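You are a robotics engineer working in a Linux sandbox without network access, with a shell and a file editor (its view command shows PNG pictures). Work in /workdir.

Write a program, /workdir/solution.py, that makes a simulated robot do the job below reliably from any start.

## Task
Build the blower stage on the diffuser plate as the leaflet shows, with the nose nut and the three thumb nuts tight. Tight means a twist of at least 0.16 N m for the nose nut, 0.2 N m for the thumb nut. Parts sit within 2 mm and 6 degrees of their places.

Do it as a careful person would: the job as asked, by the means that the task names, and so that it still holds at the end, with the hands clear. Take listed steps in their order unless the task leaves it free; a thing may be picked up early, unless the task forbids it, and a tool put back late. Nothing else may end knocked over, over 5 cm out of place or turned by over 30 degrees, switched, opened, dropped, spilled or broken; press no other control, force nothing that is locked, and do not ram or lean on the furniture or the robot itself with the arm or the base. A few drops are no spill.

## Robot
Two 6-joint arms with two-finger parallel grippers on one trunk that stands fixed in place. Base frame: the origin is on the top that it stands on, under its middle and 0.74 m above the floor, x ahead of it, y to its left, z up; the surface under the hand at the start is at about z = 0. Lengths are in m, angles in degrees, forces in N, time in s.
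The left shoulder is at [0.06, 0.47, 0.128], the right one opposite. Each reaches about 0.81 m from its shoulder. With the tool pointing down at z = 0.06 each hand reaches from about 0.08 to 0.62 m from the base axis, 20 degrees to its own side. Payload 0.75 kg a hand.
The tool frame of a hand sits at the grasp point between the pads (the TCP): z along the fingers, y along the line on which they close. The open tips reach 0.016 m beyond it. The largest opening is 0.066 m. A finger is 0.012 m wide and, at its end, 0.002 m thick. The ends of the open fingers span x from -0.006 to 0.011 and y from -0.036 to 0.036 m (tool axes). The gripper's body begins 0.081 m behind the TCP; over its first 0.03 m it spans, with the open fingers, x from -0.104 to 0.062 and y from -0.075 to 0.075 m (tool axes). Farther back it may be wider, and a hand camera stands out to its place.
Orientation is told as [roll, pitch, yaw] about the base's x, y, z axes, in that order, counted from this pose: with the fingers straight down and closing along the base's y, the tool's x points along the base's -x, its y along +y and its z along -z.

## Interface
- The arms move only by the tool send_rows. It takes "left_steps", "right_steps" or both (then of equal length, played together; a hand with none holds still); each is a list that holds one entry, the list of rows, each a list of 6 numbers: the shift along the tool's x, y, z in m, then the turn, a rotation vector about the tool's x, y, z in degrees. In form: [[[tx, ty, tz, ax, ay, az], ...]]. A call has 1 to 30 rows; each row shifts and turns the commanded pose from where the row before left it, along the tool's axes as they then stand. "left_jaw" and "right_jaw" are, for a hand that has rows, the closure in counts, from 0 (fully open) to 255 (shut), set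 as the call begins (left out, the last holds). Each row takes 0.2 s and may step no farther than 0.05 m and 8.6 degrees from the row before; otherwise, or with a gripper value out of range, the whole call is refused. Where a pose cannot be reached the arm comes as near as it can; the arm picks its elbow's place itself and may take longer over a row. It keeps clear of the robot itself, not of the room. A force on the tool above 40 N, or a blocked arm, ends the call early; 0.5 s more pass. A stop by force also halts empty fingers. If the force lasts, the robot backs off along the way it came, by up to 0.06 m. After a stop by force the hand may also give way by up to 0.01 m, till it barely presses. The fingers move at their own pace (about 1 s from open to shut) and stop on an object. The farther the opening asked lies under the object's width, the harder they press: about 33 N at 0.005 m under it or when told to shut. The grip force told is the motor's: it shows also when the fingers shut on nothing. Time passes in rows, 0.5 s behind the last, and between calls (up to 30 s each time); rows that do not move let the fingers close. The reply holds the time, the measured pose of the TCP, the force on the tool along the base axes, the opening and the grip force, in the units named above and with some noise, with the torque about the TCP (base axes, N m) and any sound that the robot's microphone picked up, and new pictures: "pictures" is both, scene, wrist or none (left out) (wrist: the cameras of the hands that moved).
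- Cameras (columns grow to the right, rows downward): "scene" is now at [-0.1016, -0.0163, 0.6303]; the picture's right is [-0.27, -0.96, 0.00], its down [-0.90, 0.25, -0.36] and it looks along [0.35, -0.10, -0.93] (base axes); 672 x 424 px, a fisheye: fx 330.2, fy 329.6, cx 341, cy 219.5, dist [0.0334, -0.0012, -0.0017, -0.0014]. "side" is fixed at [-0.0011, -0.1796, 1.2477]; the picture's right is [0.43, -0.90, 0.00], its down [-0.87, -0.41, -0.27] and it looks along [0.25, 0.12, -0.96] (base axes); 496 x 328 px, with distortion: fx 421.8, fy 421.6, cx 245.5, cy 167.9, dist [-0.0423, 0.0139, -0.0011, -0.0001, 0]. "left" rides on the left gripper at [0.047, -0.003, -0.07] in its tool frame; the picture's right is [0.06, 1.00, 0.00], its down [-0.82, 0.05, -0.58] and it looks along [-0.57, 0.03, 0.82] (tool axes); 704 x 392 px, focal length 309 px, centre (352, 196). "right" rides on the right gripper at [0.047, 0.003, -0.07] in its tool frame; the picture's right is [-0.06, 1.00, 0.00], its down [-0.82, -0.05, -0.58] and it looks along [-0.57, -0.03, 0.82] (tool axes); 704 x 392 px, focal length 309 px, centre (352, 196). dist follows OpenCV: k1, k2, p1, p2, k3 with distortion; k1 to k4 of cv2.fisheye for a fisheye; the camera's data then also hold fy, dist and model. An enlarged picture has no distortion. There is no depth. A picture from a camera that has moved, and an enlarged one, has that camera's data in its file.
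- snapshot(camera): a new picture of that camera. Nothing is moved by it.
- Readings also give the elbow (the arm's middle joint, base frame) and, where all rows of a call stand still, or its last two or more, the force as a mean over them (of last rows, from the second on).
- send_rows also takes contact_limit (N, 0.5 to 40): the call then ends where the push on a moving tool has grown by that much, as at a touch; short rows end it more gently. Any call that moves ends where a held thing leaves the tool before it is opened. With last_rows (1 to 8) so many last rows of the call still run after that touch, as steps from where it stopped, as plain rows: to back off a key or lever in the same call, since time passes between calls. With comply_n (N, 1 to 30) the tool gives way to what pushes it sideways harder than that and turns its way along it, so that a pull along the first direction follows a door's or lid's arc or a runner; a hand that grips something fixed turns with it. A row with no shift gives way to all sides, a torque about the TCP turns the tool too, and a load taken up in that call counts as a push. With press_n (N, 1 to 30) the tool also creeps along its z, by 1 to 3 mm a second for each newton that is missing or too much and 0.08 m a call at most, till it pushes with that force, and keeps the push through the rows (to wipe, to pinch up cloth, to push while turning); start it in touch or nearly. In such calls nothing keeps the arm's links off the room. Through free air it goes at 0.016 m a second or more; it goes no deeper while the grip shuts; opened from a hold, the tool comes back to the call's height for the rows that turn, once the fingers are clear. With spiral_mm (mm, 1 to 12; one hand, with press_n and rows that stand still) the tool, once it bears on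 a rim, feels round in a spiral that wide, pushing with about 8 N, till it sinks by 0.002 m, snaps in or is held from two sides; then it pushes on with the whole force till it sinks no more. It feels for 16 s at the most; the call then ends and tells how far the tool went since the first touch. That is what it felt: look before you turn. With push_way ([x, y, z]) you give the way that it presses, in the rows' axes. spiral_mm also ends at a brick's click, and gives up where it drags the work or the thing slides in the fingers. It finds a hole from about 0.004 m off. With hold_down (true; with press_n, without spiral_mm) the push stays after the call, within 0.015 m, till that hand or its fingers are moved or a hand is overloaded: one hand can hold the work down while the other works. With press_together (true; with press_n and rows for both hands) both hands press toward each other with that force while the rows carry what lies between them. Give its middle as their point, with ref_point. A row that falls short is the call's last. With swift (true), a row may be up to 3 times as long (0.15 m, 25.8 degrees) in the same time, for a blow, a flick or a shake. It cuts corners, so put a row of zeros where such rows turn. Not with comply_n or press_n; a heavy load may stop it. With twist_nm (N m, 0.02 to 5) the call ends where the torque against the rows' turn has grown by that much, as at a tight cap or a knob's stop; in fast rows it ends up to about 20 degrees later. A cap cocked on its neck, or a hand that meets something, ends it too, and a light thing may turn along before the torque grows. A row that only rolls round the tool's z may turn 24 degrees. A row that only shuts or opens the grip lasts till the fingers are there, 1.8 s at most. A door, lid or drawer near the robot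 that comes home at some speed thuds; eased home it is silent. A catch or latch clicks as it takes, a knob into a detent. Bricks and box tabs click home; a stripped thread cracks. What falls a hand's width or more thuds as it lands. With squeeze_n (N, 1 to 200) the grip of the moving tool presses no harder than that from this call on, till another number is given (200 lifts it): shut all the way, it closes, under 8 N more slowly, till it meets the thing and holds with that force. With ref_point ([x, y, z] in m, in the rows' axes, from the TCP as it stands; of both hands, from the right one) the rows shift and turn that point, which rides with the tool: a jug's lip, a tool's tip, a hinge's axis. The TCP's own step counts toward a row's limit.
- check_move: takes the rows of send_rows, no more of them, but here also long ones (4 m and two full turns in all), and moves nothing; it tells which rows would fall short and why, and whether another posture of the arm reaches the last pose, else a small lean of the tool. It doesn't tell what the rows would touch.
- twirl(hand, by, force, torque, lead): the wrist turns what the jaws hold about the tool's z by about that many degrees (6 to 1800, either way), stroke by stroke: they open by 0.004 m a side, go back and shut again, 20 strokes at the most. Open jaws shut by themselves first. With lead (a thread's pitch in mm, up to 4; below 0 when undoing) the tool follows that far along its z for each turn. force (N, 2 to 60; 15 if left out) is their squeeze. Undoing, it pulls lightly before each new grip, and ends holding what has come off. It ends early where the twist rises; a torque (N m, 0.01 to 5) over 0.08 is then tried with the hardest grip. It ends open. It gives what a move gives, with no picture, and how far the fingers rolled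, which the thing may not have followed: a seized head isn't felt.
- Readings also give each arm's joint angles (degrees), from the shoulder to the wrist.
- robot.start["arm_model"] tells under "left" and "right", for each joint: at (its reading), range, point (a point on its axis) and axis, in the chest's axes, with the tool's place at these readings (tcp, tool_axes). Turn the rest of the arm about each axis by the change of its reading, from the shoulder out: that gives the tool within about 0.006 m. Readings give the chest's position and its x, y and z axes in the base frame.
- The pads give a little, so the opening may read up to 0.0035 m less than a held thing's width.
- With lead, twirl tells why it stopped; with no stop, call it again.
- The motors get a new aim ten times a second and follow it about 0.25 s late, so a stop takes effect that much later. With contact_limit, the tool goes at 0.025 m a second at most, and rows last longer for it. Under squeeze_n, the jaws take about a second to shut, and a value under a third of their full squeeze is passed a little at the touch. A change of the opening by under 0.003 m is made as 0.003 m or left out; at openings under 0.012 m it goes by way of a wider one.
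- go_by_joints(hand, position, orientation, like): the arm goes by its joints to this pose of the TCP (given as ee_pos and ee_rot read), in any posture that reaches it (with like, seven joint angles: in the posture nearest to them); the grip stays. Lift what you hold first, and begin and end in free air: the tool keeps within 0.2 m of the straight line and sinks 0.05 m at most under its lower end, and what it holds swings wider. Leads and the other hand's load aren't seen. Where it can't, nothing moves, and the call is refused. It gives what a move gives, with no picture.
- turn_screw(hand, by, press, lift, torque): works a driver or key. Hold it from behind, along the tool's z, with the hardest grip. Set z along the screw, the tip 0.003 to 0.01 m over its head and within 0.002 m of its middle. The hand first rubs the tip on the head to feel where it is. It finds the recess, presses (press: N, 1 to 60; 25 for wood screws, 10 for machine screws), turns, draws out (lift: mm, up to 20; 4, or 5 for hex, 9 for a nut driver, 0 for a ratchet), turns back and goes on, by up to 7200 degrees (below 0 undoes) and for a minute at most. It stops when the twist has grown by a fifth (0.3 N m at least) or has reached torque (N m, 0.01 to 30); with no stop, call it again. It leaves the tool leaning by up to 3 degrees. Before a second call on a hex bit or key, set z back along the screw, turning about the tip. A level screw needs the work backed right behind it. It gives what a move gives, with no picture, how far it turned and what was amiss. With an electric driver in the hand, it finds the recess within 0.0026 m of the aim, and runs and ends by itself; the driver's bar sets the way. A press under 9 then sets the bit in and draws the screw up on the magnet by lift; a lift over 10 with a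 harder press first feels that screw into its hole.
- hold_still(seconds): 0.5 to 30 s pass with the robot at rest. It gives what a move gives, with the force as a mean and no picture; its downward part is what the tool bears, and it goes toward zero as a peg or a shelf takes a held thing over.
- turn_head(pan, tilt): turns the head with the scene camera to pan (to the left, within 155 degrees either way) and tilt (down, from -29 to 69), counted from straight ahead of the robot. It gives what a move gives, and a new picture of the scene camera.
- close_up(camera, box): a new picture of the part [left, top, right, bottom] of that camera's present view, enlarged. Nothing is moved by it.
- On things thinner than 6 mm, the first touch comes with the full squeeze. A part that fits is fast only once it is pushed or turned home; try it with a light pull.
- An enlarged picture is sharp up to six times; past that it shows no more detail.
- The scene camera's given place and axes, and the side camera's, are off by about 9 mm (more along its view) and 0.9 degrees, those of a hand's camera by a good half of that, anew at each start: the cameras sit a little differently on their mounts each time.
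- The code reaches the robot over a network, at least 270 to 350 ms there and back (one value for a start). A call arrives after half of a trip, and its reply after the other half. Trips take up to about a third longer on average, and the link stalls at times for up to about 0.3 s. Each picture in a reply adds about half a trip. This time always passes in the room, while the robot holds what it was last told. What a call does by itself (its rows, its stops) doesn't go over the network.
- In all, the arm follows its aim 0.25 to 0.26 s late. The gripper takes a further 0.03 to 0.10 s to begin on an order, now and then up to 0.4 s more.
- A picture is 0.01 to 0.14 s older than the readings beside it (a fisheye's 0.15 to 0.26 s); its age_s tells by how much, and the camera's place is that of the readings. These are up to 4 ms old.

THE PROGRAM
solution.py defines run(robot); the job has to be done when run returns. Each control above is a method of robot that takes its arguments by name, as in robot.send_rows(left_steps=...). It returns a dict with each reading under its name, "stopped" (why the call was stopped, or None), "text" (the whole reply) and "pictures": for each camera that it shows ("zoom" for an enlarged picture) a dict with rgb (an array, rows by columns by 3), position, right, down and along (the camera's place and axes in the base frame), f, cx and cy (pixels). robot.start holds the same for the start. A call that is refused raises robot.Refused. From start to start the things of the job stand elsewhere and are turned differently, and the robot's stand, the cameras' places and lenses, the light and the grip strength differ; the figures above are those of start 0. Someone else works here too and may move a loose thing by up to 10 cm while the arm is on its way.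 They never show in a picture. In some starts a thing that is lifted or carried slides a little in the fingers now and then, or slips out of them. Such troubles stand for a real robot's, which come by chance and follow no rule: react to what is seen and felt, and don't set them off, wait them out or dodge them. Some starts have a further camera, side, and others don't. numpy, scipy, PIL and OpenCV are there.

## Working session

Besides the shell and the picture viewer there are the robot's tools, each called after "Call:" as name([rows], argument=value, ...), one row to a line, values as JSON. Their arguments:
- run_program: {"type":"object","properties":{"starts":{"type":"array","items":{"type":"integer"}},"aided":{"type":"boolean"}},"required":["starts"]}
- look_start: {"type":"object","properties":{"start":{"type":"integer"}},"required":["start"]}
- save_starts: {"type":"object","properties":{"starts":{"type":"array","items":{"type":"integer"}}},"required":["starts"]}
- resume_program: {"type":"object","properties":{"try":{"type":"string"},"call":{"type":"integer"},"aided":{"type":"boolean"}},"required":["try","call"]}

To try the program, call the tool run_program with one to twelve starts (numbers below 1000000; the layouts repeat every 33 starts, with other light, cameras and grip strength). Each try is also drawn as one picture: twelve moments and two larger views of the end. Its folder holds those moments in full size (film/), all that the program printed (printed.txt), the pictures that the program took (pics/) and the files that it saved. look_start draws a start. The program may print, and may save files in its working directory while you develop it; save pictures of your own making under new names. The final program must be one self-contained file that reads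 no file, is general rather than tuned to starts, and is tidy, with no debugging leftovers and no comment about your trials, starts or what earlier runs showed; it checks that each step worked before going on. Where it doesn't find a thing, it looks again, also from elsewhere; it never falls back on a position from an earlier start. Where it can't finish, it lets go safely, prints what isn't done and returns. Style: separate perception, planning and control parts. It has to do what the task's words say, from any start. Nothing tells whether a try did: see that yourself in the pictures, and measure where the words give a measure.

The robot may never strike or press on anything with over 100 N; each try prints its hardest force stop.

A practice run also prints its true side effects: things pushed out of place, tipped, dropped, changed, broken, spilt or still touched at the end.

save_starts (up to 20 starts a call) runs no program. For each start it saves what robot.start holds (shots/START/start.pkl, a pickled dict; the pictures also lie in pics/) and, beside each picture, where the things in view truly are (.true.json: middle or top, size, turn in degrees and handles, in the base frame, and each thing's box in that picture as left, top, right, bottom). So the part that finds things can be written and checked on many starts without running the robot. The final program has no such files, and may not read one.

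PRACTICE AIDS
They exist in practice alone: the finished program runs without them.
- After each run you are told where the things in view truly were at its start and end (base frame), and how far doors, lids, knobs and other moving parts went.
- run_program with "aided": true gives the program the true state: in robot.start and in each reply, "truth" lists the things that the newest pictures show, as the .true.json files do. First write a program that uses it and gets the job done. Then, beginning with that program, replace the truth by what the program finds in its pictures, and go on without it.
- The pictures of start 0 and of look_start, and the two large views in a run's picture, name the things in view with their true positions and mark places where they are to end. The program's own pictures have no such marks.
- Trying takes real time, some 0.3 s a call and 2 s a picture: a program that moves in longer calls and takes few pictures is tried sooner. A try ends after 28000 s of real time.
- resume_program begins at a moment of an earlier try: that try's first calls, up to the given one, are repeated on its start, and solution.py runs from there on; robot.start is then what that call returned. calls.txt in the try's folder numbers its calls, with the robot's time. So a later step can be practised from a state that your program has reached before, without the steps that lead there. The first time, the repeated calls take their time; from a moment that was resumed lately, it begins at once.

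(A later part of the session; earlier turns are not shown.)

```bash
cd /workdir && cat src/e_map.py && cat dev/wrap.py dev/devlib.py dev/e13.py
```

```text
# ======================================================================================
# Perception: the map of the bench.
# ======================================================================================

class Part:
    """A part at rest, and the pixels per mm of the picture that told its pose."""

    def __init__(self, kind, frame, detail=0.0):
        self.kind, self.frame, self.detail = kind, frame, detail

    @property
    def upright(self):
        return is_upright(self.frame)

    @property
    def middle(self):
        return transform(self.frame, UP * self.kind.shape.height / 2)

    def bodies(self):
        shape = self.kind.shape
        return [transform(self.frame, tier) for tier in (shape.tiers if self.upright else [shape.hull])]


def greenness(logs):
    return logs[..., 1] - 0.6 * logs[..., 0] - 0.4 * logs[..., 2]


def mat_coloured(logs):
    return (greenness(logs) > 0.09) & (logs.argmax(-1) == 1) & (abs(logs[..., 0] - logs[..., 2]) < 0.3)


def find_mat(view):
    """The outline of the mat that covers the bench, or None."""
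    xs, ys = np.arange(-0.6, 0.7, 4 * MM), np.arange(-0.9, 0.9, 4 * MM)
    pixels = view.project(np.stack(np.broadcast_arrays(xs[None], ys[:, None], 0.0), -1))
    green = mat_coloured(np.log(view.sample(cv2.GaussianBlur(view.rgb, (0, 0), 1), pixels) + 6))
    green = cv2.morphologyEx(green.astype(np.uint8), cv2.MORPH_OPEN, np.ones((7, 7)))
    patches = [patch for patch in cv2.findContours(green, cv2.RETR_EXTERNAL, cv2.CHAIN_APPROX_SIMPLE)[0]
               if cv2.contourArea(patch) > 1500]
    if not patches:
        return None
    corners = cv2.boxPoints(cv2.minAreaRect(np.vstack(patches)))
    return np.c_[corners * 4 * MM + [xs[0], ys[0]], np.zeros(4)]


def find_leaflet(view):
    """The pose of the middle of the leaflet's foot, with x pointing behind it, or None."""
    xs, ys = np.arange(0.11, 0.42, 2 * MM), np.arange(-0.6, 0.6, 2 * MM)
    pixels = view.project(np.stack(np.broadcast_arrays(xs[None], ys[:, None], 0.0), -1))
    darkest = view.sample(view.rgb.min(2), pixels)
    white = (darkest > (np.median(darkest[:, :25]) + np.percentile(darkest, 95)) / 2).astype(np.uint8)
    white &= 1 - view.sample(view.covered([circle(PLATE_RADIUS, PLATE_TOP, 24)], 2), pixels)
    count, labels, stats, _ = cv2.connectedComponentsWithStats(white)
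    if count < 2:
        return None
    sheet = labels == 1 + np.argmax(stats[1:, cv2.CC_STAT_AREA])
    front = np.c_[xs[sheet.argmax(1)], ys][sheet.any(1)]
    best = np.zeros(len(front), bool)
    for yaw in np.arange(-30, 30, 0.5) * DEG:
        depths = front @ heading(yaw)[:2]
        near = abs(depths[:, None] - depths[::5]) < 3 * MM
        if near.sum(0).max() > best.sum():
            best, turn = near[:, near.sum(0).argmax()], yaw
    ends = front[best][[0, -1]]
    if abs(np.linalg.norm(ends[1] - ends[0]) - LEAFLET_WIDTH) > 0.04:
        return None
    return pose(rot_z(turn), [*ends.mean(0), 0])


def outside(view, pieces, frame, pixels):
    """How many pixels each of these lies outside of a shape's silhouette."""
    distances = []
    for piece in pieces:
        projected = view.project(transform(frame, piece))
        corners = projected[cv2.convexHull(projected.astype(np.float32), returnPoints=False)[:, 0]]
        normals = unit(np.roll(corners, -1, 0) - corners)[:, ::-1] * [1, -1]
        distances.append((pixels @ normals.T - (corners * normals).sum(1)).max(1))
    return np.min(distances, 0)


def fit_silhouette(view, kind, attitude, outline, centre):
    """Lays a resting part over the outline of a patch. Gives its pose, and the misfit in pixels."""
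    shape = kind.shape
    middle = transform(attitude, shape.pieces[0].mean(0))
    spot = view.ground(centre, middle[2]) * [1, 1, 0]

    def frame_of(values):
        return pose(rot_z(values[2]), spot + [values[0], values[1], 0]) @ pose(None, -middle * [1, 1, 0]) @ attitude

    def misfit(values):
        return outside(view, shape.pieces, frame_of(values), outline) - values[3]

    def cost(values):
        return math.sqrt(np.mean(np.minimum(misfit(values) ** 2, (2 * scale) ** 2)) + 0.3 * values[3] ** 2)

    scale = 1 + 0.02 * shape.radius / MM * view.pixels_per_mm(spot)
    period = 120 if kind is SHROUD else 360 if kind is VANE or tilt_of(attitude) > 0 else 1
    starts = sorted((np.array([0, 0, yaw * DEG, 0.0]) for yaw in range(0, period, 15)),
                    key=lambda values: np.abs(misfit(values)).mean())
    fits = []
    for values in starts[:4]:
        spread = np.array([0.05, 0.05, 20 if period > 1 else 1e-4, 0.3])
        for width in (3 * scale, scale):
            values = solve_edges(misfit, values, spread, width)[0]
        fits.append(values)
    best = min(fits, key=cost)
    return frame_of(best), cost(best) / scale


class Patch:
    """Pixels of one colour family that stand out from the mat."""

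    def __init__(self, view, family, pixels, contour, logs, blind):
        self.mask = cv2.fillPoly(np.zeros_like(pixels), [contour if family == "blue" else cv2.convexHull(contour)], 1)
        outline = cv2.findContours(self.mask, cv2.RETR_EXTERNAL, cv2.CHAIN_APPROX_NONE)[0][0][:, 0]
        free = cv2.dilate(blind, np.ones((5, 5)))[outline[:, 1], outline[:, 0]] == 0
        self.outline, self.whole = outline[free][::1 + free.sum() // 120].astype(float), free.mean()
        self.box, self.centre = np.r_[outline.min(0), outline.max(0)], outline.mean(0)
        self.spot = view.ground(self.centre, 0.01)
        self.detail, self.steepness = view.pixels_per_mm(self.spot), unit(view.eye - self.spot)[2]
        self.area = self.mask.sum() * (MM / self.detail) ** 2
        self.colour = family
        if family == "warm":
            red, green, blue = np.median(logs[(self.mask & pixels if (self.mask & pixels).any() else self.mask) > 0], 0)
            self.colour = "brass" if red - green < 0.5 else "orange" if green - blue > 0.2 else "red"

    def candidates(self):
        """The kinds of part that the patch might be."""
        if self.whole < 0.6 or self.steepness < 0.55:
            return []
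        return [kind for kind in KINDS if kind.colour == self.colour
                and (0.2 if kind is VANE else 0.9) < self.area / kind.shape.radius ** 2 < 11]


def find_patches(view, hidden):
    """The warm, blue and grey patches on the mat, and a mask of the bare mat."""
    logs = np.log(cv2.GaussianBlur(view.rgb, (0, 0), 0.7) + 6)
    mat = mat_coloured(logs) & (hidden == 0)
    if mat.sum() < 2000:
        return [], np.zeros_like(mat)
    typical = np.median(logs[mat], 0)
    logs -= typical
    light = logs.mean(2)
    mat &= light > -0.8
    span = (int(50 * view.pixels_per_mm(view.ground(view.centre, 0))) | 1,) * 2
    around = cv2.blur(light * mat, span) / (cv2.blur(mat.astype(np.float32), span) + 0.02)
    warm, blue = logs[..., 0] - logs[..., 2] > 0.42, logs[..., 2] - logs[..., 0] > 0.36
    labels = cv2.connectedComponents((warm | (view.rgb[..., 0] > 225) & (hidden == 0)).astype(np.uint8))[1]
    tinted = np.bincount(labels[warm], minlength=labels.max() + 1) > 0.3 * np.bincount(labels.ravel())
    warm, coloured = tinted[labels], warm
    grey = ((-greenness(logs) > 0.62 * greenness(typical)) | (light < around - 0.6)) & ~warm & ~blue
    blind, patches = np.pad(hidden[1:-1, 1:-1], 1, constant_values=1), []
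    for family, mask in (("blue", blue), ("warm", warm), ("grey", grey)):
        pixels = cv2.morphologyEx((mask & (blind == 0)).astype(np.uint8), cv2.MORPH_OPEN, np.ones((3, 3)))
        pixels = cv2.morphologyEx(pixels, cv2.MORPH_CLOSE, np.ones((3, 3)))
        for contour in cv2.findContours(pixels, cv2.RETR_EXTERNAL, cv2.CHAIN_APPROX_NONE)[0]:
            detail = view.pixels_per_mm(view.ground(contour[0, 0], 0.01))
            if cv2.contourArea(cv2.convexHull(contour)) > max(25, 80 * detail ** 2):
                patches.append(Patch(view, family, pixels & (coloured | ~warm), contour, logs, blind))
        for patch in patches:
            blind = blind | cv2.dilate(patch.mask, np.ones((3, 3)))
    return patches, (blind == 0) & ~(warm | blue | grey)


def identify(view, patch, hidden):
    """The part that a patch is, or None."""
    best, least = None, 0.33
    for kind in patch.candidates():
        for attitude in kind.attitudes:
            frame, misfit = fit_silhouette(view, kind, attitude, patch.outline, patch.centre)
            if misfit < 1.9:
                turn = 5 * DEG if patch.colour in ("brass", "red", "blue") else 0
                fit = refit_resting(view, kind, frame, hidden, 9 * MM, turn)
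                score = fit.share - 0.1 * misfit - 0.15 * (not is_upright(attitude) and kind is not NOSE_NUT)
                if score > least:
                    best, least = Part(kind, fit.frame, score), score
    return best


class Bench:
    """What is known to stand where."""

    SHARP = 1.9

    def __init__(self, base, mat, leaflet):
        self.base, self.mat, self.leaflet = base, mat, leaflet
        self.loose, self.seated = [], []

    def free_seats(self, kind):
        taken = [part.frame[:3, 3] for part in self.seated if part.kind is kind]
        return [seat for seat in kind.seats if all(np.linalg.norm(seat[:3, 3] - place) > 0.01 for place in taken)]

    def loose_ones(self, kind):
        return [part for part in self.loose if part.kind is kind]

    def lacks(self, kind):
        return len(self.loose_ones(kind)) < len(self.free_seats(kind))

    def robot_bodies(self):
        return [transform(self.base, drum(radius, height) + [x, y, 0]) for x, y, radius, height in ROBOT_POSTS]

    def room_from_robot(self, tool, opening):
        """How far a hand keeps from the robot's feet and mast."""
        x, y, radius, height = ROBOT_POSTS.T
        tool = inverse(self.base) @ tool
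        if (np.hypot(tool[0, 3] - x, tool[1, 3] - y) - radius).min() > 0.2:
            return 0.1
        points = transform(tool, np.vstack([HAND_CLOUD, finger_cloud(opening)])[::3])[..., None]
        return np.maximum(np.hypot(points[:, 0] - x, points[:, 1] - y) - radius, points[:, 2] - height).min()

    def fixed_bodies(self):
        return (PLATE_BODIES + [transform(self.leaflet, slab) for slab in LEAFLET_SLABS]
                + [body for part in self.seated for body in part.bodies()])

    def on_mat(self, points, margin):
        outline = self.mat[:, :2].astype(np.float32)
        return np.array([cv2.pointPolygonTest(outline, (x, y), True) > margin for x, y in points[:, :2]])

    def hidden(self, view, hand):
        """A mask of the pixels in which the mat can't be seen."""
        return (view.covered(hand, 2, 0.8 * MM) | view.covered(self.fixed_bodies(), 1, 2 * MM)
                | view.covered(self.robot_bodies(), 1, 4 * MM) | (1 - view.covered([self.mat])))

    def enter(self, part):
        """Puts a part on the map, in place of those that it would overlap."""
        def apart(other):
            room = 0.35 * (part.kind.shape.radius + other.kind.shape.radius)
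            return np.linalg.norm((other.middle - part.middle)[:2]) > room

        self.loose = [other for other in self.loose if apart(other)] + [part]

    def mask_of_parts(self, view):
        return view.covered([body for part in self.loose for body in part.bodies()], 1, 4 * MM) > 0

    def explains(self, view, patch):
        return (patch.mask & self.mask_of_parts(view)).sum() > 0.75 * patch.mask.sum()

    def update(self, view, hand):
        """Takes in a picture. Gives the patches that need a closer look, and a mask of the bare mat."""
        hidden = self.hidden(view, hand)
        patches, bare = find_patches(view, hidden)
        for part in list(self.loose):
            outline = view.covered([transform(part.frame, piece) for piece in part.kind.shape.pieces]) > 0
            shown = (outline & (hidden == 0)).sum()
            expected = 0.4 * (part.kind.shape.radius / MM * view.pixels_per_mm(part.middle)) ** 2
            if shown > max(60, expected, 0.6 * outline.sum()) and (outline & bare).sum() > 0.93 * shown:
                self.loose.remove(part)
        doubts = []
        for patch in patches:
            if not patch.candidates() or self.explains(view, patch):
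                continue
            if patch.detail < self.SHARP and max(patch.box[2:] - patch.box[:2]) < 150:
                doubts.append(patch)
            elif part := identify(view, patch, hidden):
                self.enter(part)
        return doubts, bare

# ---- dev logging wrappers
import time as _time
LINES = []
def say(*a):
    LINES.append(f"{ROBOT.clock():6.0f} #{len(ROBOT.log) - 1} " + ' '.join(str(x) for x in a))
def rel(A, B): return (step_between(A, B) / ([MM] * 3 + [DEG] * 3)).round(1)
def _clock(s):
    for n, k, r in reversed(s.log):
        if isinstance(r, dict) and 'clock' in r: return r['clock']
Log.clock = _clock
def hook(cls, name, after=None, before=None):
    f = getattr(cls, name)
    def g(*a, **k):
        if before: before(*a, **k)
        r = f(*a, **k)
        if after: after(r, *a, **k)
        return r
    setattr(cls, name, g)
def ghook(name, after):
    f = globals()[name]
    def g(*a, **k):
        r = f(*a, **k); after(r, *a, **k); return r
    globals()[name] = g
def pstate(parts): return [(KINDS.index(p.kind), p.frame.copy(), p.detail) for p in parts]
def state(j):
    return dict(base=j.bench.base, mat=j.bench.mat, leaflet=j.bench.leaflet, loose=pstate(j.bench.loose), seated=pstate(j.bench.seated), busy=j.busy,
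                load=j.load and (KINDS.index(j.load[0]), j.load[1]), call=len(ROBOT.log) - 1,
                arms={s: dict(rough=a.model.rough_base, unknowns=a.model.unknowns, sightings=list(a.model.sightings), mounts=list(a.mounts), aim=a.aim, shoulder=a.shoulder) for s, a in j.arms.items()})
STATES = []
def checkpoint(j, tag): STATES.append((tag, state(j)))
def _kv(v, arm, picture):
    keep('view', v, side=arm.side, opening=arm.opening, call=len(ROBOT.log) - 1, tool=arm.model.tool(v.joints), state=len(STATES), loose=pstate(JOB.bench.loose), load=JOB.load and (KINDS.index(JOB.load[0]), JOB.load[1])); v.k = KEPT[-1]
hook(Arm, '_view', _kv)
def _fit(tag):
    def f(r, view, kind, *a, **k):
        if hasattr(view, 'k'): view.k.setdefault('fits', []).append((tag, KINDS.index(kind), r.frame, r.share))
        LAST[tag] = r
    return f
LAST = {}
ghook('refit_resting', _fit('rest')); ghook('fit_held', _fit('held'))
ghook('identify', lambda r, view, patch, hidden: say('  id', patch.colour, f'{patch.detail:.1f}', (patch.spot[:2] / MM).round(), r and (r.kind.name, r.upright), 'v', len(KEPT) - 1))
hook(Eyes, 'sight_plate', lambda r, e, arm, view, load=None: load and say('  sight', r, r and rel(arm.model.sightings[-1][1], LAST['c0'])[:3], r and rel(arm.model.sightings[-1][1], view.camera)[:3]), lambda e, arm, view, load=None: LAST.update(c0=view.camera))
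hook(Eyes, 'confirm', lambda r, e, arm, view, part: say('  confirm', round(LAST['rest'].share, 2), rel(LAST['p0'], part.frame), 'v', len(KEPT) - 1), lambda e, arm, view, part: LAST.update(p0=part.frame))
hook(Eyes, 'measure_held', lambda r, e, arm, kind, held: say('  held', round(LAST['held'].share, 2), rel(held, r), 'v', len(KEPT) - 1))
hook(Eyes, 'is_seated', lambda r, e, arm, view, kind, seat: say('  seated', r, round(LAST['rest'].share, 2), rel(seat, LAST['rest'].frame), 'v', len(KEPT) - 1))
def _co(j, m):
    checkpoint(j, m.part.kind.name); say('MOVE', len(STATES) - 1, m.part.kind.name, m.side, 'lean', round(m.lean / DEG), 'spin', round(m.spin / DEG), 'w', round(m.width / MM), 'from', (m.part.frame[:2, 3] / MM).round(), 'to', (m.goal[:3, 3] / MM).round(), 'cost', round(m.cost, 1))
hook(Job, 'carry_out', None, _co)
hook(Job, 'enter', None, lambda j, arm, seat, top: LAST.update(goal=raised(seat, top - seat[2, 3])))
def _sink(r, arm, held, height, slack, force):
    if force > 3.5 and JOB.load: say('  sink', LAST['s0'][:3], '->', rel(LAST['goal'], arm.tool @ held), 'aim', round((height - LAST['goal'][2, 3]) / MM, 1))
hook(Arm, 'sink', _sink, lambda arm, held, *a: LAST.update(s0=rel(LAST.get('goal', np.eye(4)), arm.tool @ held)))
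hook(Job, 'pick', lambda r, j, arm, m: say('  picked', j.load and round(arm.opening / MM, 1)))
hook(Job, 'search', lambda r, j, kinds, n: say('searched', [len(j.bench.loose_ones(k)) for k in KINDS]), lambda j, kinds, n: checkpoint(j, 'search'))
def _tr(j, t): say('TROUBLE', t); print(LINES[-1][:200])
hook(Job, 'recover', None, _tr)
def dump():
    ROBOT.save(); pickle.dump(STATES, open('states.pkl', 'wb')); open('lines.txt', 'w').write('\n'.join(LINES) + '\n')
    for k in KEPT: k['rgb'] = cv2.imencode('.jpg', k['rgb'], [cv2.IMWRITE_JPEG_QUALITY, 97, cv2.IMWRITE_JPEG_SAMPLING_FACTOR, cv2.IMWRITE_JPEG_SAMPLING_FACTOR_444])[1]
    save_kept()
def restore(robot, S):
    r = robot.hold_still(seconds=0.5); robot.start = dict(r, pictures={}, arm_model={s: dict(point=[0, a['shoulder'][:3, 3] - r['chest position']]) for s, a in S['arms'].items()})
    j = Job(robot); j.bench = j.eyes.bench = Bench(S['base'], S['mat'], S['leaflet']); j.busy = S['busy']; j.load = S['load'] and (KINDS[S['load'][0]], S['load'][1])
    j.bench.loose, j.bench.seated = ([Part(KINDS[k], f, d) for k, f, d in S[n]] for n in ('loose', 'seated'))
    for s, a in j.arms.items():
        A = S['arms'][s]; a.model = ArmModel(s, A['rough']); a.model._adopt(A['unknowns']); a.model.sightings = A['sightings']; a.mounts = A['mounts']; a.aim = A['aim']
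    return j
def run(robot):
    global ROBOT, JOB
    ROBOT = Log(robot); t0 = _time.time()
    try:
        JOB = restore(ROBOT, RESUME) if 'RESUME' in globals() else Job(ROBOT)
        main(JOB)
    except Exception:
        import traceback; say(traceback.format_exc()); print(traceback.format_exc()[-600:])
    finally:
        print('clock', ROBOT.clock(), 'calls', len(ROBOT.log), 'pics', len(KEPT), 'real', round(_time.time() - t0), 'cpu', round(_time.process_time()), 'seated', JOB.bench and len(JOB.bench.seated)); dump()

import pickle
np.set_printoptions(precision=3, suppress=True, linewidth=200)
class Log:
    def __init__(s, robot):
        s.r = robot; s.start = robot.start; s.Refused = robot.Refused; s.log = [('start', {}, s.strip(robot.start))]
    def strip(s, r):
        d = dict(r); d['pictures'] = {c: {k: v for k, v in p.items() if k != 'rgb'} for c, p in r.get('pictures', {}).items()}
        return d
    def __getattr__(s, name):
        def f(**k):
            r = getattr(s.r, name)(**k)
            s.log.append((name, k, s.strip(r)))
            return r
        return f
    def save(s): pickle.dump(s.log, open('log.pkl', 'wb'))
KEPT = []
def keep(tag, view, **more):
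    KEPT.append(dict(tag=tag, rgb=view.rgb.astype(np.uint8), camera=view.camera, f=view.focal[0], fy=view.focal[1], cx=view.centre[0] + .5, cy=view.centre[1] + .5,
                     dist=view.fisheye, model=None if view.fisheye is None else 'fisheye', joints=getattr(view, 'joints', None), **more))
def save_kept(): pickle.dump(KEPT, open('kept.pkl', 'wb'))

def extra(r): return [l for l in r['text'].split('\n') if not l.startswith(('left_', 'right_', 'chest', 'head', 'clock', 'left joints', 'right joints'))]
def roll(a, to, step=22, first=0, **o):
    q = backward(a.aim); n = math.ceil(abs(to - q[5] / DEG) / step); d = round((to - q[5] / DEG) / n, 2)
    a._note(a.robot.send_rows(**{a.side + '_steps': [[[0.] * 6] * first + [[0, 0, 0, 0, 0, d]] * n]}, **o)); a.aim = forward(a.joints) if a.reply['stopped'] else nudged(a.aim, [0, 0, 0, 0, 0, d * n * DEG])
def screw(a, kind, axis, z0, zend, pitch, tips, tests):
    S = a.side
    def held_at(x): return pose(FINGERS_DOWN, np.array([x, 0, 15.5 + tips]) * MM)
    def state(t, x=0):
        F = a.tool @ held_at(x); r = a.reply
        print(t, r['clock'], ((F[:3, 3] - axis) / MM).round(1), 'q6', round(a.joints[5] / DEG, 1), 'lag', round((a.joints - backward(a.aim))[5] / DEG, 2), 'T', r[S + '_ft_torque'][2], 'F', r[S + '_wrist_force'], r[S + '_opening'], r[S + '_grasp_force'], [e[:60] for e in extra(r)])
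    def centre(z, x):
        h = held_at(x); F = a.tool @ h; goal = pose(rot_z(yaw_of(F)), axis + UP * z)
        if F[2, 3] < z - .002: a.slide(raised(a.tool, z - F[2, 3] + .003), rest=0)
        a.sink(h, z, 1 * MM, 3); a.line_up(h, pose(rot_z(yaw_of(a.tool @ h)), axis + UP * (a.tool @ h)[2, 3]), .5 * MM); a.command([a.resting()], rest=0)
    op = round(255 * (1 - (kind.width + .009) / .066)); turned = 0
    for n in range(22):
        q0 = a.joints[5]; roll(a, 155, first=1, twist_nm=.12, **{S + '_jaw': 255}); turned += a.joints[5] - q0
        if n % 3 == 0 or a.reply['stopped']: state('turn')
        stop = a.reply['stopped']
        if stop: a.command([a.resting()], rest=0)
        roll(a, -155 if not stop else -60, first=1, **{S + '_jaw': op})
        if stop: break
        centre(max(zend, z0 - turned / 2 / math.pi * pitch), .5)
    print('turns', turned / 2 / math.pi)
    for x, tips in tests:
        if x is None:
            centre(zend, 1); r = a.robot.twirl(hand=S, by=60, force=60, torque=.3); a._note(r); state('twirl'); print(extra(r)); a.aim = forward(a.joints); continue
        centre(zend, x); a.jaws(0); state('grip', x); out = []
        for n in range(9):
            roll(a, backward(a.aim)[5] / DEG + 3, 1.5); out.append((round((a.joints - backward(a.aim))[5] / DEG, 2), a.reply[S + '_ft_torque'][2]))
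        print(x, tips, ' '.join(f'{l:.2f}/{t:.2f}' for l, t in out)); state('end', x); a.command([a.resting()], rest=0); roll(a, -60, first=1, **{S + '_jaw': op})
    a._note(a.robot.send_rows(**{S + '_steps': [[[0, 0, -.02, 0, 0, 0]] * 3]})); a.anchor(a.joints); keep('end', zoom_on(a, kind, inverse(a.tool) @ pose(None, axis + UP * zend)), kind=kind.name, frame=pose(None, axis + UP * zend))
def nut_on(a, kind, held, axis, top):
    entry = at(a, axis + UP * top); hover(a, held, entry, .007); held = measure(a, kind, held)
    for dx, dy in ((0, 0), (1, 0), (-1, 0), (0, 1), (0, -1)):
        a.sink(held, top + .006, 1.5 * MM, 3); a.line_up(held, shifted(entry, np.array([dx, dy, -1]) * MM), .4 * MM); r0 = rel(entry, a.tool @ held)
        z = a.sink(held, top - .012, 1.5 * MM, 5); print(' nut', r0[:3], rel(entry, a.tool @ held))
        if z < top - .0017: return z
        a.slide(raised(a.tool, .01), rest=0)
    raise Trouble('nut')
def main(robot):
    robot.start = dict(robot.start); robot.start['arm_model'] = {h: dict(point=SH[h]) for h in SH}; robot.start['pictures'] = {}
    r = robot.hold_still(seconds=0.5); robot.start.update({k: v for k, v in r.items() if k != 'pictures'})
    a = stored_arm(robot, 'left'); a.aim = forward(np.array(AIM))
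    screw(a, NOSE_NUT, np.zeros(3), .0989, .092, 1.25 * MM, 1, [(0.5, 1), (2, 1), (3.5, 1), (.5, -5), (2, -5), (None, 0)])
    a.follow([backward(inverse(a.shoulder) @ tool_down([0.25, .5, 0.25], 0))])
    a = stored_arm(robot, 'right'); a.anchor(backward(inverse(a.shoulder) @ tool_down([0.25, -.45, 0.22], 0)))
    for p, k, lean in (((.158, -.174), 1, -12), ((.45, -.068), 0, -12), ((.087, -.3), 2, 0)):
        held = pick(a, SPACER, at(a, np.array([p[0] - .31, p[1], 0])), grip_of(SPACER, lean * DEG))
        put(a, SPACER, held, at(a, STUDS[k] + UP * PLATE_TOP), STUD_TOP)
    F = pose(rot_z(-137 * DEG), [.397 - .31, -.417, 0]); best = None
    held = pick(a, SHROUD, F, grip_of(SHROUD, 0, azim(a, F[:3, 3]) + 137 * DEG), turn=60 * DEG)
    seat = min((pose(rot_z(120 * k * DEG), UP * .066) for k in range(3)), key=lambda S: abs(wrap(yaw_of(S @ inverse(held)) + math.pi - azim(a, S[:3, 3]))))
    a.slide(raised(a.tool, .1)); put(a, SHROUD, held, seat, STUD_TOP)
    for p, k in (((.363, -.151), 2),):
        held = pick(a, THUMB_NUT, at(a, np.array([p[0] - .31, p[1], 0])), grip_of(THUMB_NUT, x=1))
        z = nut_on(a, THUMB_NUT, held, STUDS[k], STUD_TOP)
        screw(a, THUMB_NUT, STUDS[k], z, .072, 1 * MM, 3, [(0.5, 3), (2, 3), (3.5, 3), (None, 3)])
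```

```bash
cd /workdir && cat src/g_plan.py; cat /tmp/plan.txt | tail -30
```

```text
# ======================================================================================
# Planning: free room, paths, and where to look from.
# ======================================================================================

class Relief:
    """The height of whatever stands on the bench, widened by each of three margins."""

    CORNER, SIZE = np.array([-0.65, -0.95]), np.array([1300, 1900])
    TIGHT, ROOMY, WIDE = range(3)
    MARGINS = (1.2, 5, 14)

    def __init__(self, bench, without=None):
        things = bench.fixed_bodies() + [body for part in bench.loose if part is not without for body in part.bodies()]
        bodies = [(body, 1.0) for body in things] + [(body, 0.0) for body in bench.robot_bodies()]
        self.heights = np.zeros((3, *self.SIZE[::-1]), np.int16)
        for body, share in sorted(bodies, key=lambda entry: entry[0][:, 2].max()):
            outline = cv2.convexHull(np.round((body[:, :2] - self.CORNER) / MM).astype(np.int32))
            top = math.ceil(body[:, 2].max() / MM - 0.2)
            for layer, margin in zip(self.heights, self.MARGINS):
                cv2.fillConvexPoly(layer, outline, top)
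                cv2.polylines(layer, [outline], True, top, max(1, round(2 * margin * share)))

    def height(self, points, margin):
        cells = np.clip(np.round((points[..., :2] - self.CORNER) / MM).astype(int), 0, self.SIZE - 1)
        return self.heights[margin, cells[..., 1], cells[..., 0]] * MM

    def gap(self, points, margin):
        """How far the lowest of these points stays above what is under it."""
        return (points[..., 2] - self.height(points, margin)).min()

    def admits(self, tool, opening, margin):
        """Whether the hand can stand at a pose next to things."""
        return (self.gap(transform(tool, finger_cloud(opening)), margin) > 0.9 * MM
                and self.gap(transform(tool, HAND_CLOUD), margin + 1) > (4 + 6 * margin) * MM)


def comfortable(joints):
    """Whether a posture keeps away from the joints' ends and from the wrist's dead point."""
    return (joints is not None and 19 * DEG < joints[2] < 166 * DEG and abs(joints[3]) < 110 * DEG
            and 25 * DEG < joints[4] < 119 * DEG and abs(joints[5]) < 166 * DEG)


def backed(model, joints, rise):
    """The posture in which the shoulder alone has raised the tool by some height."""
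    joints, goal = joints.copy(), model.tool(joints)[2, 3] + rise
    for _ in range(3):
        joints[1] -= (goal - model.tool(joints)[2, 3]) / max(np.linalg.norm(forward(joints)[:2, 3]), 0.15)
    return joints


def above(model, joints, rise):
    """The posture some height above another: straight up where the arm reaches that."""
    if rise <= 0:
        return joints
    straight = model.joints(raised(model.tool(joints), rise))
    return straight if comfortable(straight) else backed(model, joints, rise)


def withdrawn(model, joints, distance):
    """The posture from which the tool comes along its fingers to another."""
    straight = model.joints(nudged(model.tool(joints), [0, 0, -distance, 0, 0, 0]))
    return straight if comfortable(straight) else above(model, joints, distance)


def between(first, second, pace=0.015):
    """The postures on the way from one to another."""
    travel = np.linalg.norm(forward(first)[:3, 3] - forward(second)[:3, 3]) + 0.12 * abs(second - first).max()
    return [blend(first, second, share) for share in np.linspace(0, 1, 2 + int(travel / pace))]


def find_path(relief, model, start, goal, opening, load=None):
    """Waypoints that lead up from one posture, across, and down to another. The load is a cloud in the tool frame."""
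    cloud = np.vstack([HAND_CLOUD, finger_cloud(opening)[::3]] + ([] if load is None else [load]))

    def free(first, second):
        for joints in between(first, second):
            _, elbow, wrist = model.links(joints)
            if (relief.gap(transform(model.tool(joints), cloud), Relief.WIDE) < 16 * MM
                    or relief.gap(np.linspace(elbow, wrist, 12)[4:], Relief.WIDE) < 45 * MM):
                return False
        return True

    def lifted(joints, height):
        return above(model, joints, height - transform(model.tool(joints), cloud)[:, 2].min())

    def drawn_in(joints, height):
        shoulder, elbow = shoulder_and_elbow(0.3, height + 0.1)
        return np.array([joints[0], shoulder, elbow, 0, math.pi - shoulder - elbow, joints[5]])

    for detour in (False, True):
        for height in (0.06, 0.08, 0.11, 0.14, 0.18, 0.24):
            ends = lifted(start, height), lifted(goal, height)
            stops = [ends[0], *(drawn_in(end, height) for end in ends if detour), ends[1]]
            if all(free(a, b) for a, b in zip(stops, stops[1:])):
                stops = [start, *stops, goal]
                return [b for a, b in zip(stops, stops[1:]) if abs(b - a).max() > 1e-6]
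    return None


def bearing(model, point):
    """The direction from an arm's shoulder to a point."""
    return math.atan2(point[1] - model.base[1, 3], point[0] - model.base[0, 3])


def looking_at(model, point, distance, turn, lean, row=-0.3):
    """The posture in which the hand's camera has a point above the fingertips in its picture, or None."""
    tool = tool_down(np.zeros(3), bearing(model, point) + turn, lean)
    camera = tool @ model.mount
    joints = model.joints(shifted(tool, point - camera[:3, :3] @ unit(np.array([0, row, 1])) * distance - camera[:3, 3]))
    return joints if comfortable(joints) and joints[2] > 25 * DEG else None


def in_free_air(relief, model, joints, room):
    tool = model.tool(joints)
    cloud = transform(tool, np.vstack([HAND_CLOUD, finger_cloud(FULL_OPENING)[::3]]))
    return relief.gap(cloud, Relief.WIDE) > room and np.linalg.norm(tool[:2, 3] - model.base[:2, 3]) > 0.19


def plate_postures(relief, model, count):
    """Postures that show the plate to the hand's camera and differ as much as they can."""
    choices = [looking_at(model, UP * PLATE_TOP, distance, turn * DEG, lean * DEG, row)
               for lean in (0, -20, 20, -35) for turn in (0, 45, -45, 90, -90, 135, -135)
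               for distance in (0.24, 0.28) for row in (-0.3, -0.1)]
    choices = [joints for joints in choices if joints is not None and in_free_air(relief, model, joints, 0.045)]
    chosen, weights = choices[:1], np.array([2, 1, 1, 1.5, 1.5, 0.7])
    while 0 < len(chosen) < count:
        chosen.append(max(choices, key=lambda a: min(np.linalg.norm((a - b) * weights) for b in chosen)))
    return chosen


class Survey:
    """Picks postures from which the hand cameras see the places that are not accounted for yet."""

    def __init__(self, bench, models, hint=None):
        grid = np.mgrid[-0.06:0.7:0.02, -0.78:0.79:0.02].reshape(2, -1).T
        in_reach = np.hypot(grid[:, 0] - 0.06, abs(grid[:, 1]) - 0.47) < 0.72
        places = transform(bench.base, np.c_[grid, np.zeros(len(grid))][in_reach])
        self.relief = Relief(bench)
        self.places = places[(self.relief.height(places, Relief.ROOMY) == 0) & bench.on_mat(places, 0.01)]
        self.wanted = np.exp(-np.linalg.norm(self.places, axis=1) / 0.4)
        if hint is not None:
            self.wanted += 30 * np.exp(-(np.linalg.norm((self.places - hint)[:, :2], axis=1) / 0.1) ** 2)
        self.choices = [(side, joints, self.shown(model.camera(joints), model.tool(joints)))
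                        for side, model in models.items() for joints in self.postures(model)]

    def postures(self, model):
        postures = [model.joints(tool_down(model.base[:3, 3] * [1, 1, 0] + heading(way) * reach + UP * height,
                                           way + turn * DEG, lean * DEG))
                    for way in np.arange(-110, 111, 20) * DEG for turn in (0, -70, 70, -140, 140) for lean in (15, -10)
                    for reach, height in ((0.21, 0.24), (0.3, 0.24), (0.39, 0.24), (0.47, 0.24), (0.54, 0.17))]
        return [joints for joints in postures if comfortable(joints) and in_free_air(self.relief, model, joints, 0.04)]

    def shown(self, camera, tool):
        """Which places a camera shows well enough, with room around them for a part."""
        view = View(HAND_CAMERA, camera)
        pixels, rays = view.project(self.places), view.eye - self.places
        good = view.shows(pixels, 24) & (np.linalg.norm(rays, axis=1) < 0.5) & (unit(rays)[:, 2] > 0.66)
        good &= view.sample(view.covered(fingers(tool, FULL_OPENING), 20), pixels[None])[0] == 0
        steps = self.places[good, None] + rays[good, None] * np.linspace(0.02, 0.6, 16)[:, None]
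        good[good] = (steps[..., 2] > self.relief.height(steps, Relief.WIDE)).all(1)
        return good

    def note(self, view, tool, clear):
        """Takes in a view, and the mask of its pixels that are accounted for."""
        pixels, shown = view.project(self.places), self.shown(view.camera, tool)
        settled = view.sample(cv2.erode(clear.astype(np.uint8), np.ones((15, 15))), pixels[None])[0] > 0
        self.wanted[shown] *= 0.6
        self.wanted[settled & view.shows(pixels) & (np.linalg.norm(view.eye - self.places, axis=1) < 0.55)] *= 0.02

    def next_look(self, busy):
        """The arm and the posture that promise most. The arm that is out already is preferred."""
        gains = [self.wanted[shown].sum() * (2 if side == busy else 1) for side, _, shown in self.choices]
        return self.choices.pop(int(np.argmax(gains)))[:2]


# ======================================================================================
# Planning: how to hold a part, and by which stages to bring it to its seat.
# ======================================================================================

LEANS = np.radians([0, -3, -7, -12, -19, -26, -35, 12, 22, 33, -45])
TAKING_UP, STANDING_UP = slice(8, 10), 10
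AWKWARD = 25


def holds(kind, frame):
    """The hand's headings at which a resting part may be held, its width at each, and its order of symmetry."""
    if not is_upright(frame):
        return [(spin * DEG, kind.width) for spin in (0, 180)], 1
    if kind is VANE:
        return [(spin * DEG, kind.width if spin % 180 else 10 * MM) for spin in (0, 90, 180, 270)], 1
    if kind is SHROUD:
        return [(spin * DEG, kind.width) for spin in range(30, 360, 60)], 3
    return [(spin * DEG, kind.width) for spin in range(0, 360, 30)], 12


def pinch_of(kind):
    """Where the fingertips hold a kind of part. A nut is held on the axis about which the hand rolls."""
    return np.array([1.0 if kind.thread else 3.8, 0, 13]) * MM


def grasp(kind, frame, spin, lean):
    """The tool pose in which the fingertips hold a resting part."""
    if is_upright(frame):
        yaw, height = yaw_of(frame), kind.tips + (2.5 + 3 * abs(math.sin(lean))) * MM
    else:
        yaw, height = math.atan2(frame[1, 2], frame[0, 2]), max(8 * MM, kind.tips)
    tool = tool_down(np.zeros(3), yaw + spin, lean)
    tool = shifted(tool, transform(frame, UP * height) - tool[:3, :3] @ pinch_of(kind))
    return raised(tool, max(0, 1.5 * MM - transform(tool, FINGER_BLADE[:4])[:, 2].min()))


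def fit_hand(relief, tool, width, nudges=()):
    """Fits the open hand round a part: with room, else tightly, else shifted by one of the nudges.

    Gives the tool's pose, the opening and the cost of this, or None.
    """
    ways = [(tool, 18 * MM, Relief.ROOMY, 0), (tool, 8 * MM, Relief.TIGHT, 2)]
    sideways = unit(tool[:3, 0] * [1, 1, 0])
    ways += [(shifted(tool, sideways * shift + UP * lift), play * MM, Relief.TIGHT, AWKWARD + 8 - play)
             for play in (8, 5) for shift, lift in nudges]
    for tool, play, margin, cost in ways:
        opening = round(min(width + play, FULL_OPENING), 3)
        if relief.admits(tool, opening, margin):
            return tool, opening, cost
    return None


def nudges_for(kind, width):
    """How far the fingers may stand off a part's middle and above their usual height, to get it out of a corner."""
    shifts = (0, 3.5, -3.5) if width == kind.width else (0, 6, -6, 12, -12)
    lifts = (0, 4.5) if kind.shape.height - kind.tips > 9 * MM else (0,)
    return [(shift * MM, lift * MM) for lift in lifts for shift in shifts]


class Move:
    """One arm takes a part by one of its holds and brings it to a goal: a seat, or a spot on the mat."""

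    def __init__(self, cost, side, part, hold, lean, goal, put):
        self.cost, self.side, self.part, self.lean = cost, side, part, lean
        self.spin, self.width = hold
        self.goal, self.put = goal, put
        self.seats = goal[2, 3] > 0.02


class Planner:
    """Finds the next move for a kind of part. Efforts are tables over the arms, the leans and the holds."""

    STAGE = 4.0

    def __init__(self, bench, models, shunned):
        self.bench, self.models, self.shunned = bench, models, shunned
        self.relief = Relief(bench)

    def effort(self, side, relief, tool, width, rise=0.0, nudges=()):
        """How hard it is for an arm to stand at a pose, and some height above it."""
        model = self.models[side]
        joints = model.joints(tool)
        top = joints if not rise or joints is None else model.joints(raised(tool, rise))
        fit = comfortable(joints) and comfortable(top) and fit_hand(relief, tool, width, nudges)
        room = self.bench.room_from_robot(*fit[:2]) if fit else 0
        if room < 3 * MM:
            return np.inf
        elbow, roll, bend, spin = np.degrees([min(joints[2], top[2]), *joints[3:]])
        strains = [(38 - elbow) / 12, abs(roll) / 70, (45 - bend) / 15, (bend - 108) / 8, (abs(spin) - 110) / 50,
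                   (35 * MM - room) / (12 * MM), abs(math.sin(joints[5])) * rise / 0.06]
        return (np.square(np.maximum(strains, 0)).sum() + fit[2]
                + sum(penalty for arm, other, penalty in self.shunned
                      if arm == side and np.abs(other - tool)[:3].dot([1, 1, 1, 10]).max() < 0.15))

    def efforts(self, kind, frame, relief, rise=0.0, cornered=False):
        return np.array([[[self.effort(side, relief, grasp(kind, frame, spin, lean), width, rise,
                                       nudges_for(kind, width) if cornered else ())
                           + (lean / (25 * DEG)) ** 2 for spin, width in holds(kind, frame)[0]]
                          for lean in LEANS] for side in self.models])

    def take_efforts(self, part):
        relief = Relief(self.bench, part)
        table = self.efforts(part.kind, part.frame, relief)
        return table if table[:, :STANDING_UP].min() < AWKWARD else self.efforts(part.kind, part.frame, relief, 0, True)

    def seat_efforts(self, kind, seat):
        table = 1.5 * self.efforts(kind, seat, self.relief, kind.entries[0] - seat[2, 3] + 5 * MM)
        table[:, :, [width != kind.width for _, width in holds(kind, seat)[0]]] = np.inf
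        if kind.thread:
            table += (LEANS[:, None] / (3 * DEG)) ** 2
        return table

    def carry(self, part, take, goal, put):
        """The cheapest move that keeps the part's attitude. The goal may be turned by the part's symmetry."""
        choices, order = holds(part.kind, part.frame)
        total = take + np.stack([np.roll(put, -turn * len(choices) // order, -1) for turn in range(order)])
        total[:, :, STANDING_UP] = np.inf
        turn, side, lean, hold = np.unravel_index(total.argmin(), total.shape)
        goal = goal @ pose(rot_z(2 * math.pi * turn / order))
        return Move(total.min(), list(self.models)[side], part, choices[hold], LEANS[lean], goal,
                    grasp(part.kind, goal, choices[hold][0], LEANS[lean]))

    def stand_up(self, part, take, goal, put):
        """The cheapest move that takes a lying part from beyond its top end, and stands it up."""
        choices, order = holds(part.kind, goal)
        total = take[:, TAKING_UP, :1] + put[:, None, STANDING_UP]
        if order == 1:
            total[:, 0] = total[:, :, [spin != 270 * DEG for spin, _ in choices]] = np.inf
        side, lean, hold = np.unravel_index(total.argmin(), total.shape)
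        return Move(total.min() + 1 - lean, list(self.models)[side], part, (0, part.kind.width), LEANS[TAKING_UP][lean],
                    goal, grasp(part.kind, goal, choices[hold][0], LEANS[STANDING_UP]))

    def spots(self, kind):
        """Free places on the mat: some that both arms reach, and some that are handy for either."""
        places = transform(self.bench.base, np.mgrid[0.08:0.56:0.015, -0.5:0.5:0.015, :1].reshape(3, -1).T)
        radius = kind.shape.radius + 14 * MM
        around = block(*[(-radius / MM, radius / MM)] * 2, (0, 0), 14)
        around = around[np.linalg.norm(around, axis=1) < 1.1 * radius]
        places = places[(self.relief.height(places[:, None] + around, Relief.WIDE).max(1) == 0)
                        & self.bench.on_mat(places, radius + 0.05)]
        reaches = np.array([np.linalg.norm((places - model.base[:3, 3])[:, :2], axis=1) for model in self.models.values()])
        chosen = []
        for ranks, count in ((reaches.max(0), 8), *((abs(reach - 0.4) + 0.3 * reaches.max(0), 3) for reach in reaches)):
            goal = len(chosen) + count
            for place in places[np.argsort(ranks)]:
                if len(chosen) < goal and all(np.linalg.norm(place - other) > 0.045 for other in chosen):
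                    chosen.append(place)
        return chosen

    def plan(self, kind):
        """The cheapest next move, or None."""
        seats = [(seat, self.seat_efforts(kind, seat)) for seat in self.bench.free_seats(kind)]
        takes = [(part, self.take_efforts(part)) for part in self.bench.loose_ones(kind)]
        moves = [self.carry(part, np.where(take < AWKWARD, take, np.inf), *seat)
                 for part, take in takes if part.upright for seat in seats]
        if not any(move.cost < self.STAGE + 1.5 for move in moves):
            for spot in self.spots(kind):
                moves += self.stages(kind, spot, takes, seats)
        return min((move for move in moves if move.cost < 500), key=lambda move: move.cost, default=None)

    def stages(self, kind, spot, takes, seats):
        """The moves to a spot on the mat, with the cost of what has to follow."""
        moves, far = [], 40 + 100 * np.linalg.norm(spot)
        for yaw in np.arange(0, 360 / holds(kind, np.eye(4))[1], 30) * DEG:
            frame = pose(rot_z(yaw), spot)
            table = self.efforts(kind, frame, self.relief)
            onward = min([far] + [self.carry(Part(kind, frame), table, *seat).cost for seat in seats])
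            for part, take in takes:
                moves.append((self.carry if part.upright else self.stand_up)(part, take, frame, table))
                moves[-1].cost += onward + self.STAGE
        for part, take in takes:
            for yaw in () if part.upright else np.arange(0, 360, 45) * DEG:
                frame = pose(rot_z(yaw), spot) @ kind.attitudes[-1]
                table = self.efforts(kind, frame, self.relief)
                moves.append(self.carry(part, take, frame, table))
                moves[-1].cost += table[:, TAKING_UP, 0].min() + 2 * self.STAGE + 12
        return moves

    def unloading(self, side, kind, held):
        """Where an arm can set down what it holds: the part's pose there, and the tool's."""
        upright = held[2, 2] < -0.7
        frames = [pose(rot_z(yaw), spot) @ kind.attitudes[0 if upright else -1]
                  for spot in self.spots(kind) for yaw in np.arange(0, 360, 30) * DEG]
        frame = min(frames, key=lambda frame: self.effort(side, self.relief, frame @ inverse(held), kind.width))
        return frame, frame @ inverse(held)
3 [ 0.31 -0.1 ] 9 vane r0:0 l0:0 l-3:0 r-7:0 r-19:2 l22:2 l-3:3 l-26:4 r0>:32 r0:3 | coll l-19:2 | seal r0:3 | impe l-19:3 | nut l22>:10 r0:0 | slee r0:0 r0:0 r0:0 | shro r0:0 | nut r0:0 r0:0 r12>:7 r0:0
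5 [0.31 0.  ] 15 vane l0:0 l0:0 l0:0 l0:0 l0:0 l0:5 l12w>:5 r0:0 r12w>:9 r0:3 l0w>:32 l0:3 | coll l12:2 | seal l0:3 | impe l0:0 | nut l0>:21 r22>:10 r0:0 | slee r0:0 r-7:1 r12:1 | shro r0:0 | nut r0:0 r-3:3 r0>:4 l0:0
6 [ 0.31 -0.1 ] 13 vane r0:0 l-3:0 r0:2 l-26:3 l0:3 r22:4 l0w>:4 r0:0 l0w>:4 r0:0 l0>:7 r0:3 | coll l-19:2 | seal l-12:4 | impe l-19:3 | nut l22>:10 r0:0 | slee r0:0 r0:0 r12:3 | shro r0:0 | nut r0:0 r0:0 r0:0
7 [ 0.31 -0.1 ] 13 vane r0:0 r0:0 r0:0 l-3:0 r-12:1 l0:3 l22:6 l0w>:7 r0:3 l12>:10 r0:3 | coll r0:0 | seal l-19:4 | impe r-3:0 | nut l22>:10 r0:0 | slee r0:0 r12:6 | shro r0:0 | nut r0:0 r0:0 r0:0
12 [ 0.31 -0.1 ] 10 vane r0:0 l0:0 l-3:0 r-3:1 l22:2 l-26:3 l-3:3 l0w>:7 r0:3 l12w>:8 r0:3 | coll l-19:2 | seal r12:4 | impe l-19:3 | nut l22>:11 r0:0 | slee r0:0 r12:1 r12:1 | shro r0:0 | nut r0:0 r0:0 r0:0
14 [ 0.26 -0.05] 10 vane l0:0 l0:0 l0:0 l-7:0 r0:0 r-3:2 l0:3 l12w>:8 l0:3 l-19>:33 r0:3 | coll l-3:0 | seal l0:3 | impe l-7:0 | nut l22>:10 l0:0 | slee r0:0 l0:0 r12:1 | shro r0:0 | nut r0:0 r0:0 r0:0
17 [ 0.31 -0.1 ] 15 vane r0:0 r0:0 l-3:0 r0:0 r-19:2 l0:3 l0w>:4 r0:0 l0w>:7 r0:3 l-19>:33 r0:3 | coll l22:8 | seal l-12:4 | impe l-19:3 | nut l0>:21 r22>:10 r0:0 | slee r0:0 r0:0 r-12:1 | shro r0:0 | nut r0:0 r0:0 r0:2
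19 [ 0.31 -0.05] 13 vane r0:0 l0:0 l0:0 r0:0 l0:0 r0:0 l-7:6 r0:7 l0w>:7 r0:3 | coll l-7:0 | seal l-3:3 | impe l-12:1 | nut l22>:10 r0:0 | slee r0:0 r0:0 r12:1 | shro r0:0 | nut r0:0 r0:0 r22>:7 r0:0
26 [ 0.31 -0.  ] 6 vane l0:0 l0:0 l0:0 r-3:0 l0:0 l0:0 l0:3 l0:3 l-7:3 | coll r0:0 | seal r0:3 | impe l0:0 | nut l22>:10 l0:0 | slee r0:0 r-7:1 r12:1 | shro r0:0 | nut r0:0 r-3:3 r0>:4 l0:0
28 [0.31 0.1 ] 9 vane l0:0 l0:0 l0:0 l0:0 l0:0 l0:0 l12:1 l12:4 l-19w>:10 l0:3 | coll l0:0 | seal l0:3 | impe l0:0 | nut l22>:12 l0:0 | slee l0:0 r0:0 r12>:5 l0:0 | shro r-19:2 | nut r0:0 l0:4 r0>:4 l0:0
31 [ 0.31 -0.1 ] 11 vane r0:0 r0:0 r0:0 l-3:0 r-19:2 l0:3 r-26:5 l0w>:7 r0:3 l12>:8 r0:3 | coll l-19:2 | seal l-12:4 | impe l-19:3 | nut l-3>:21 l22>:10 r0:0 | slee r0:0 r-7:0 r12:1 | shro r0:0 | nut r0:0 r0:0 r0:1
```

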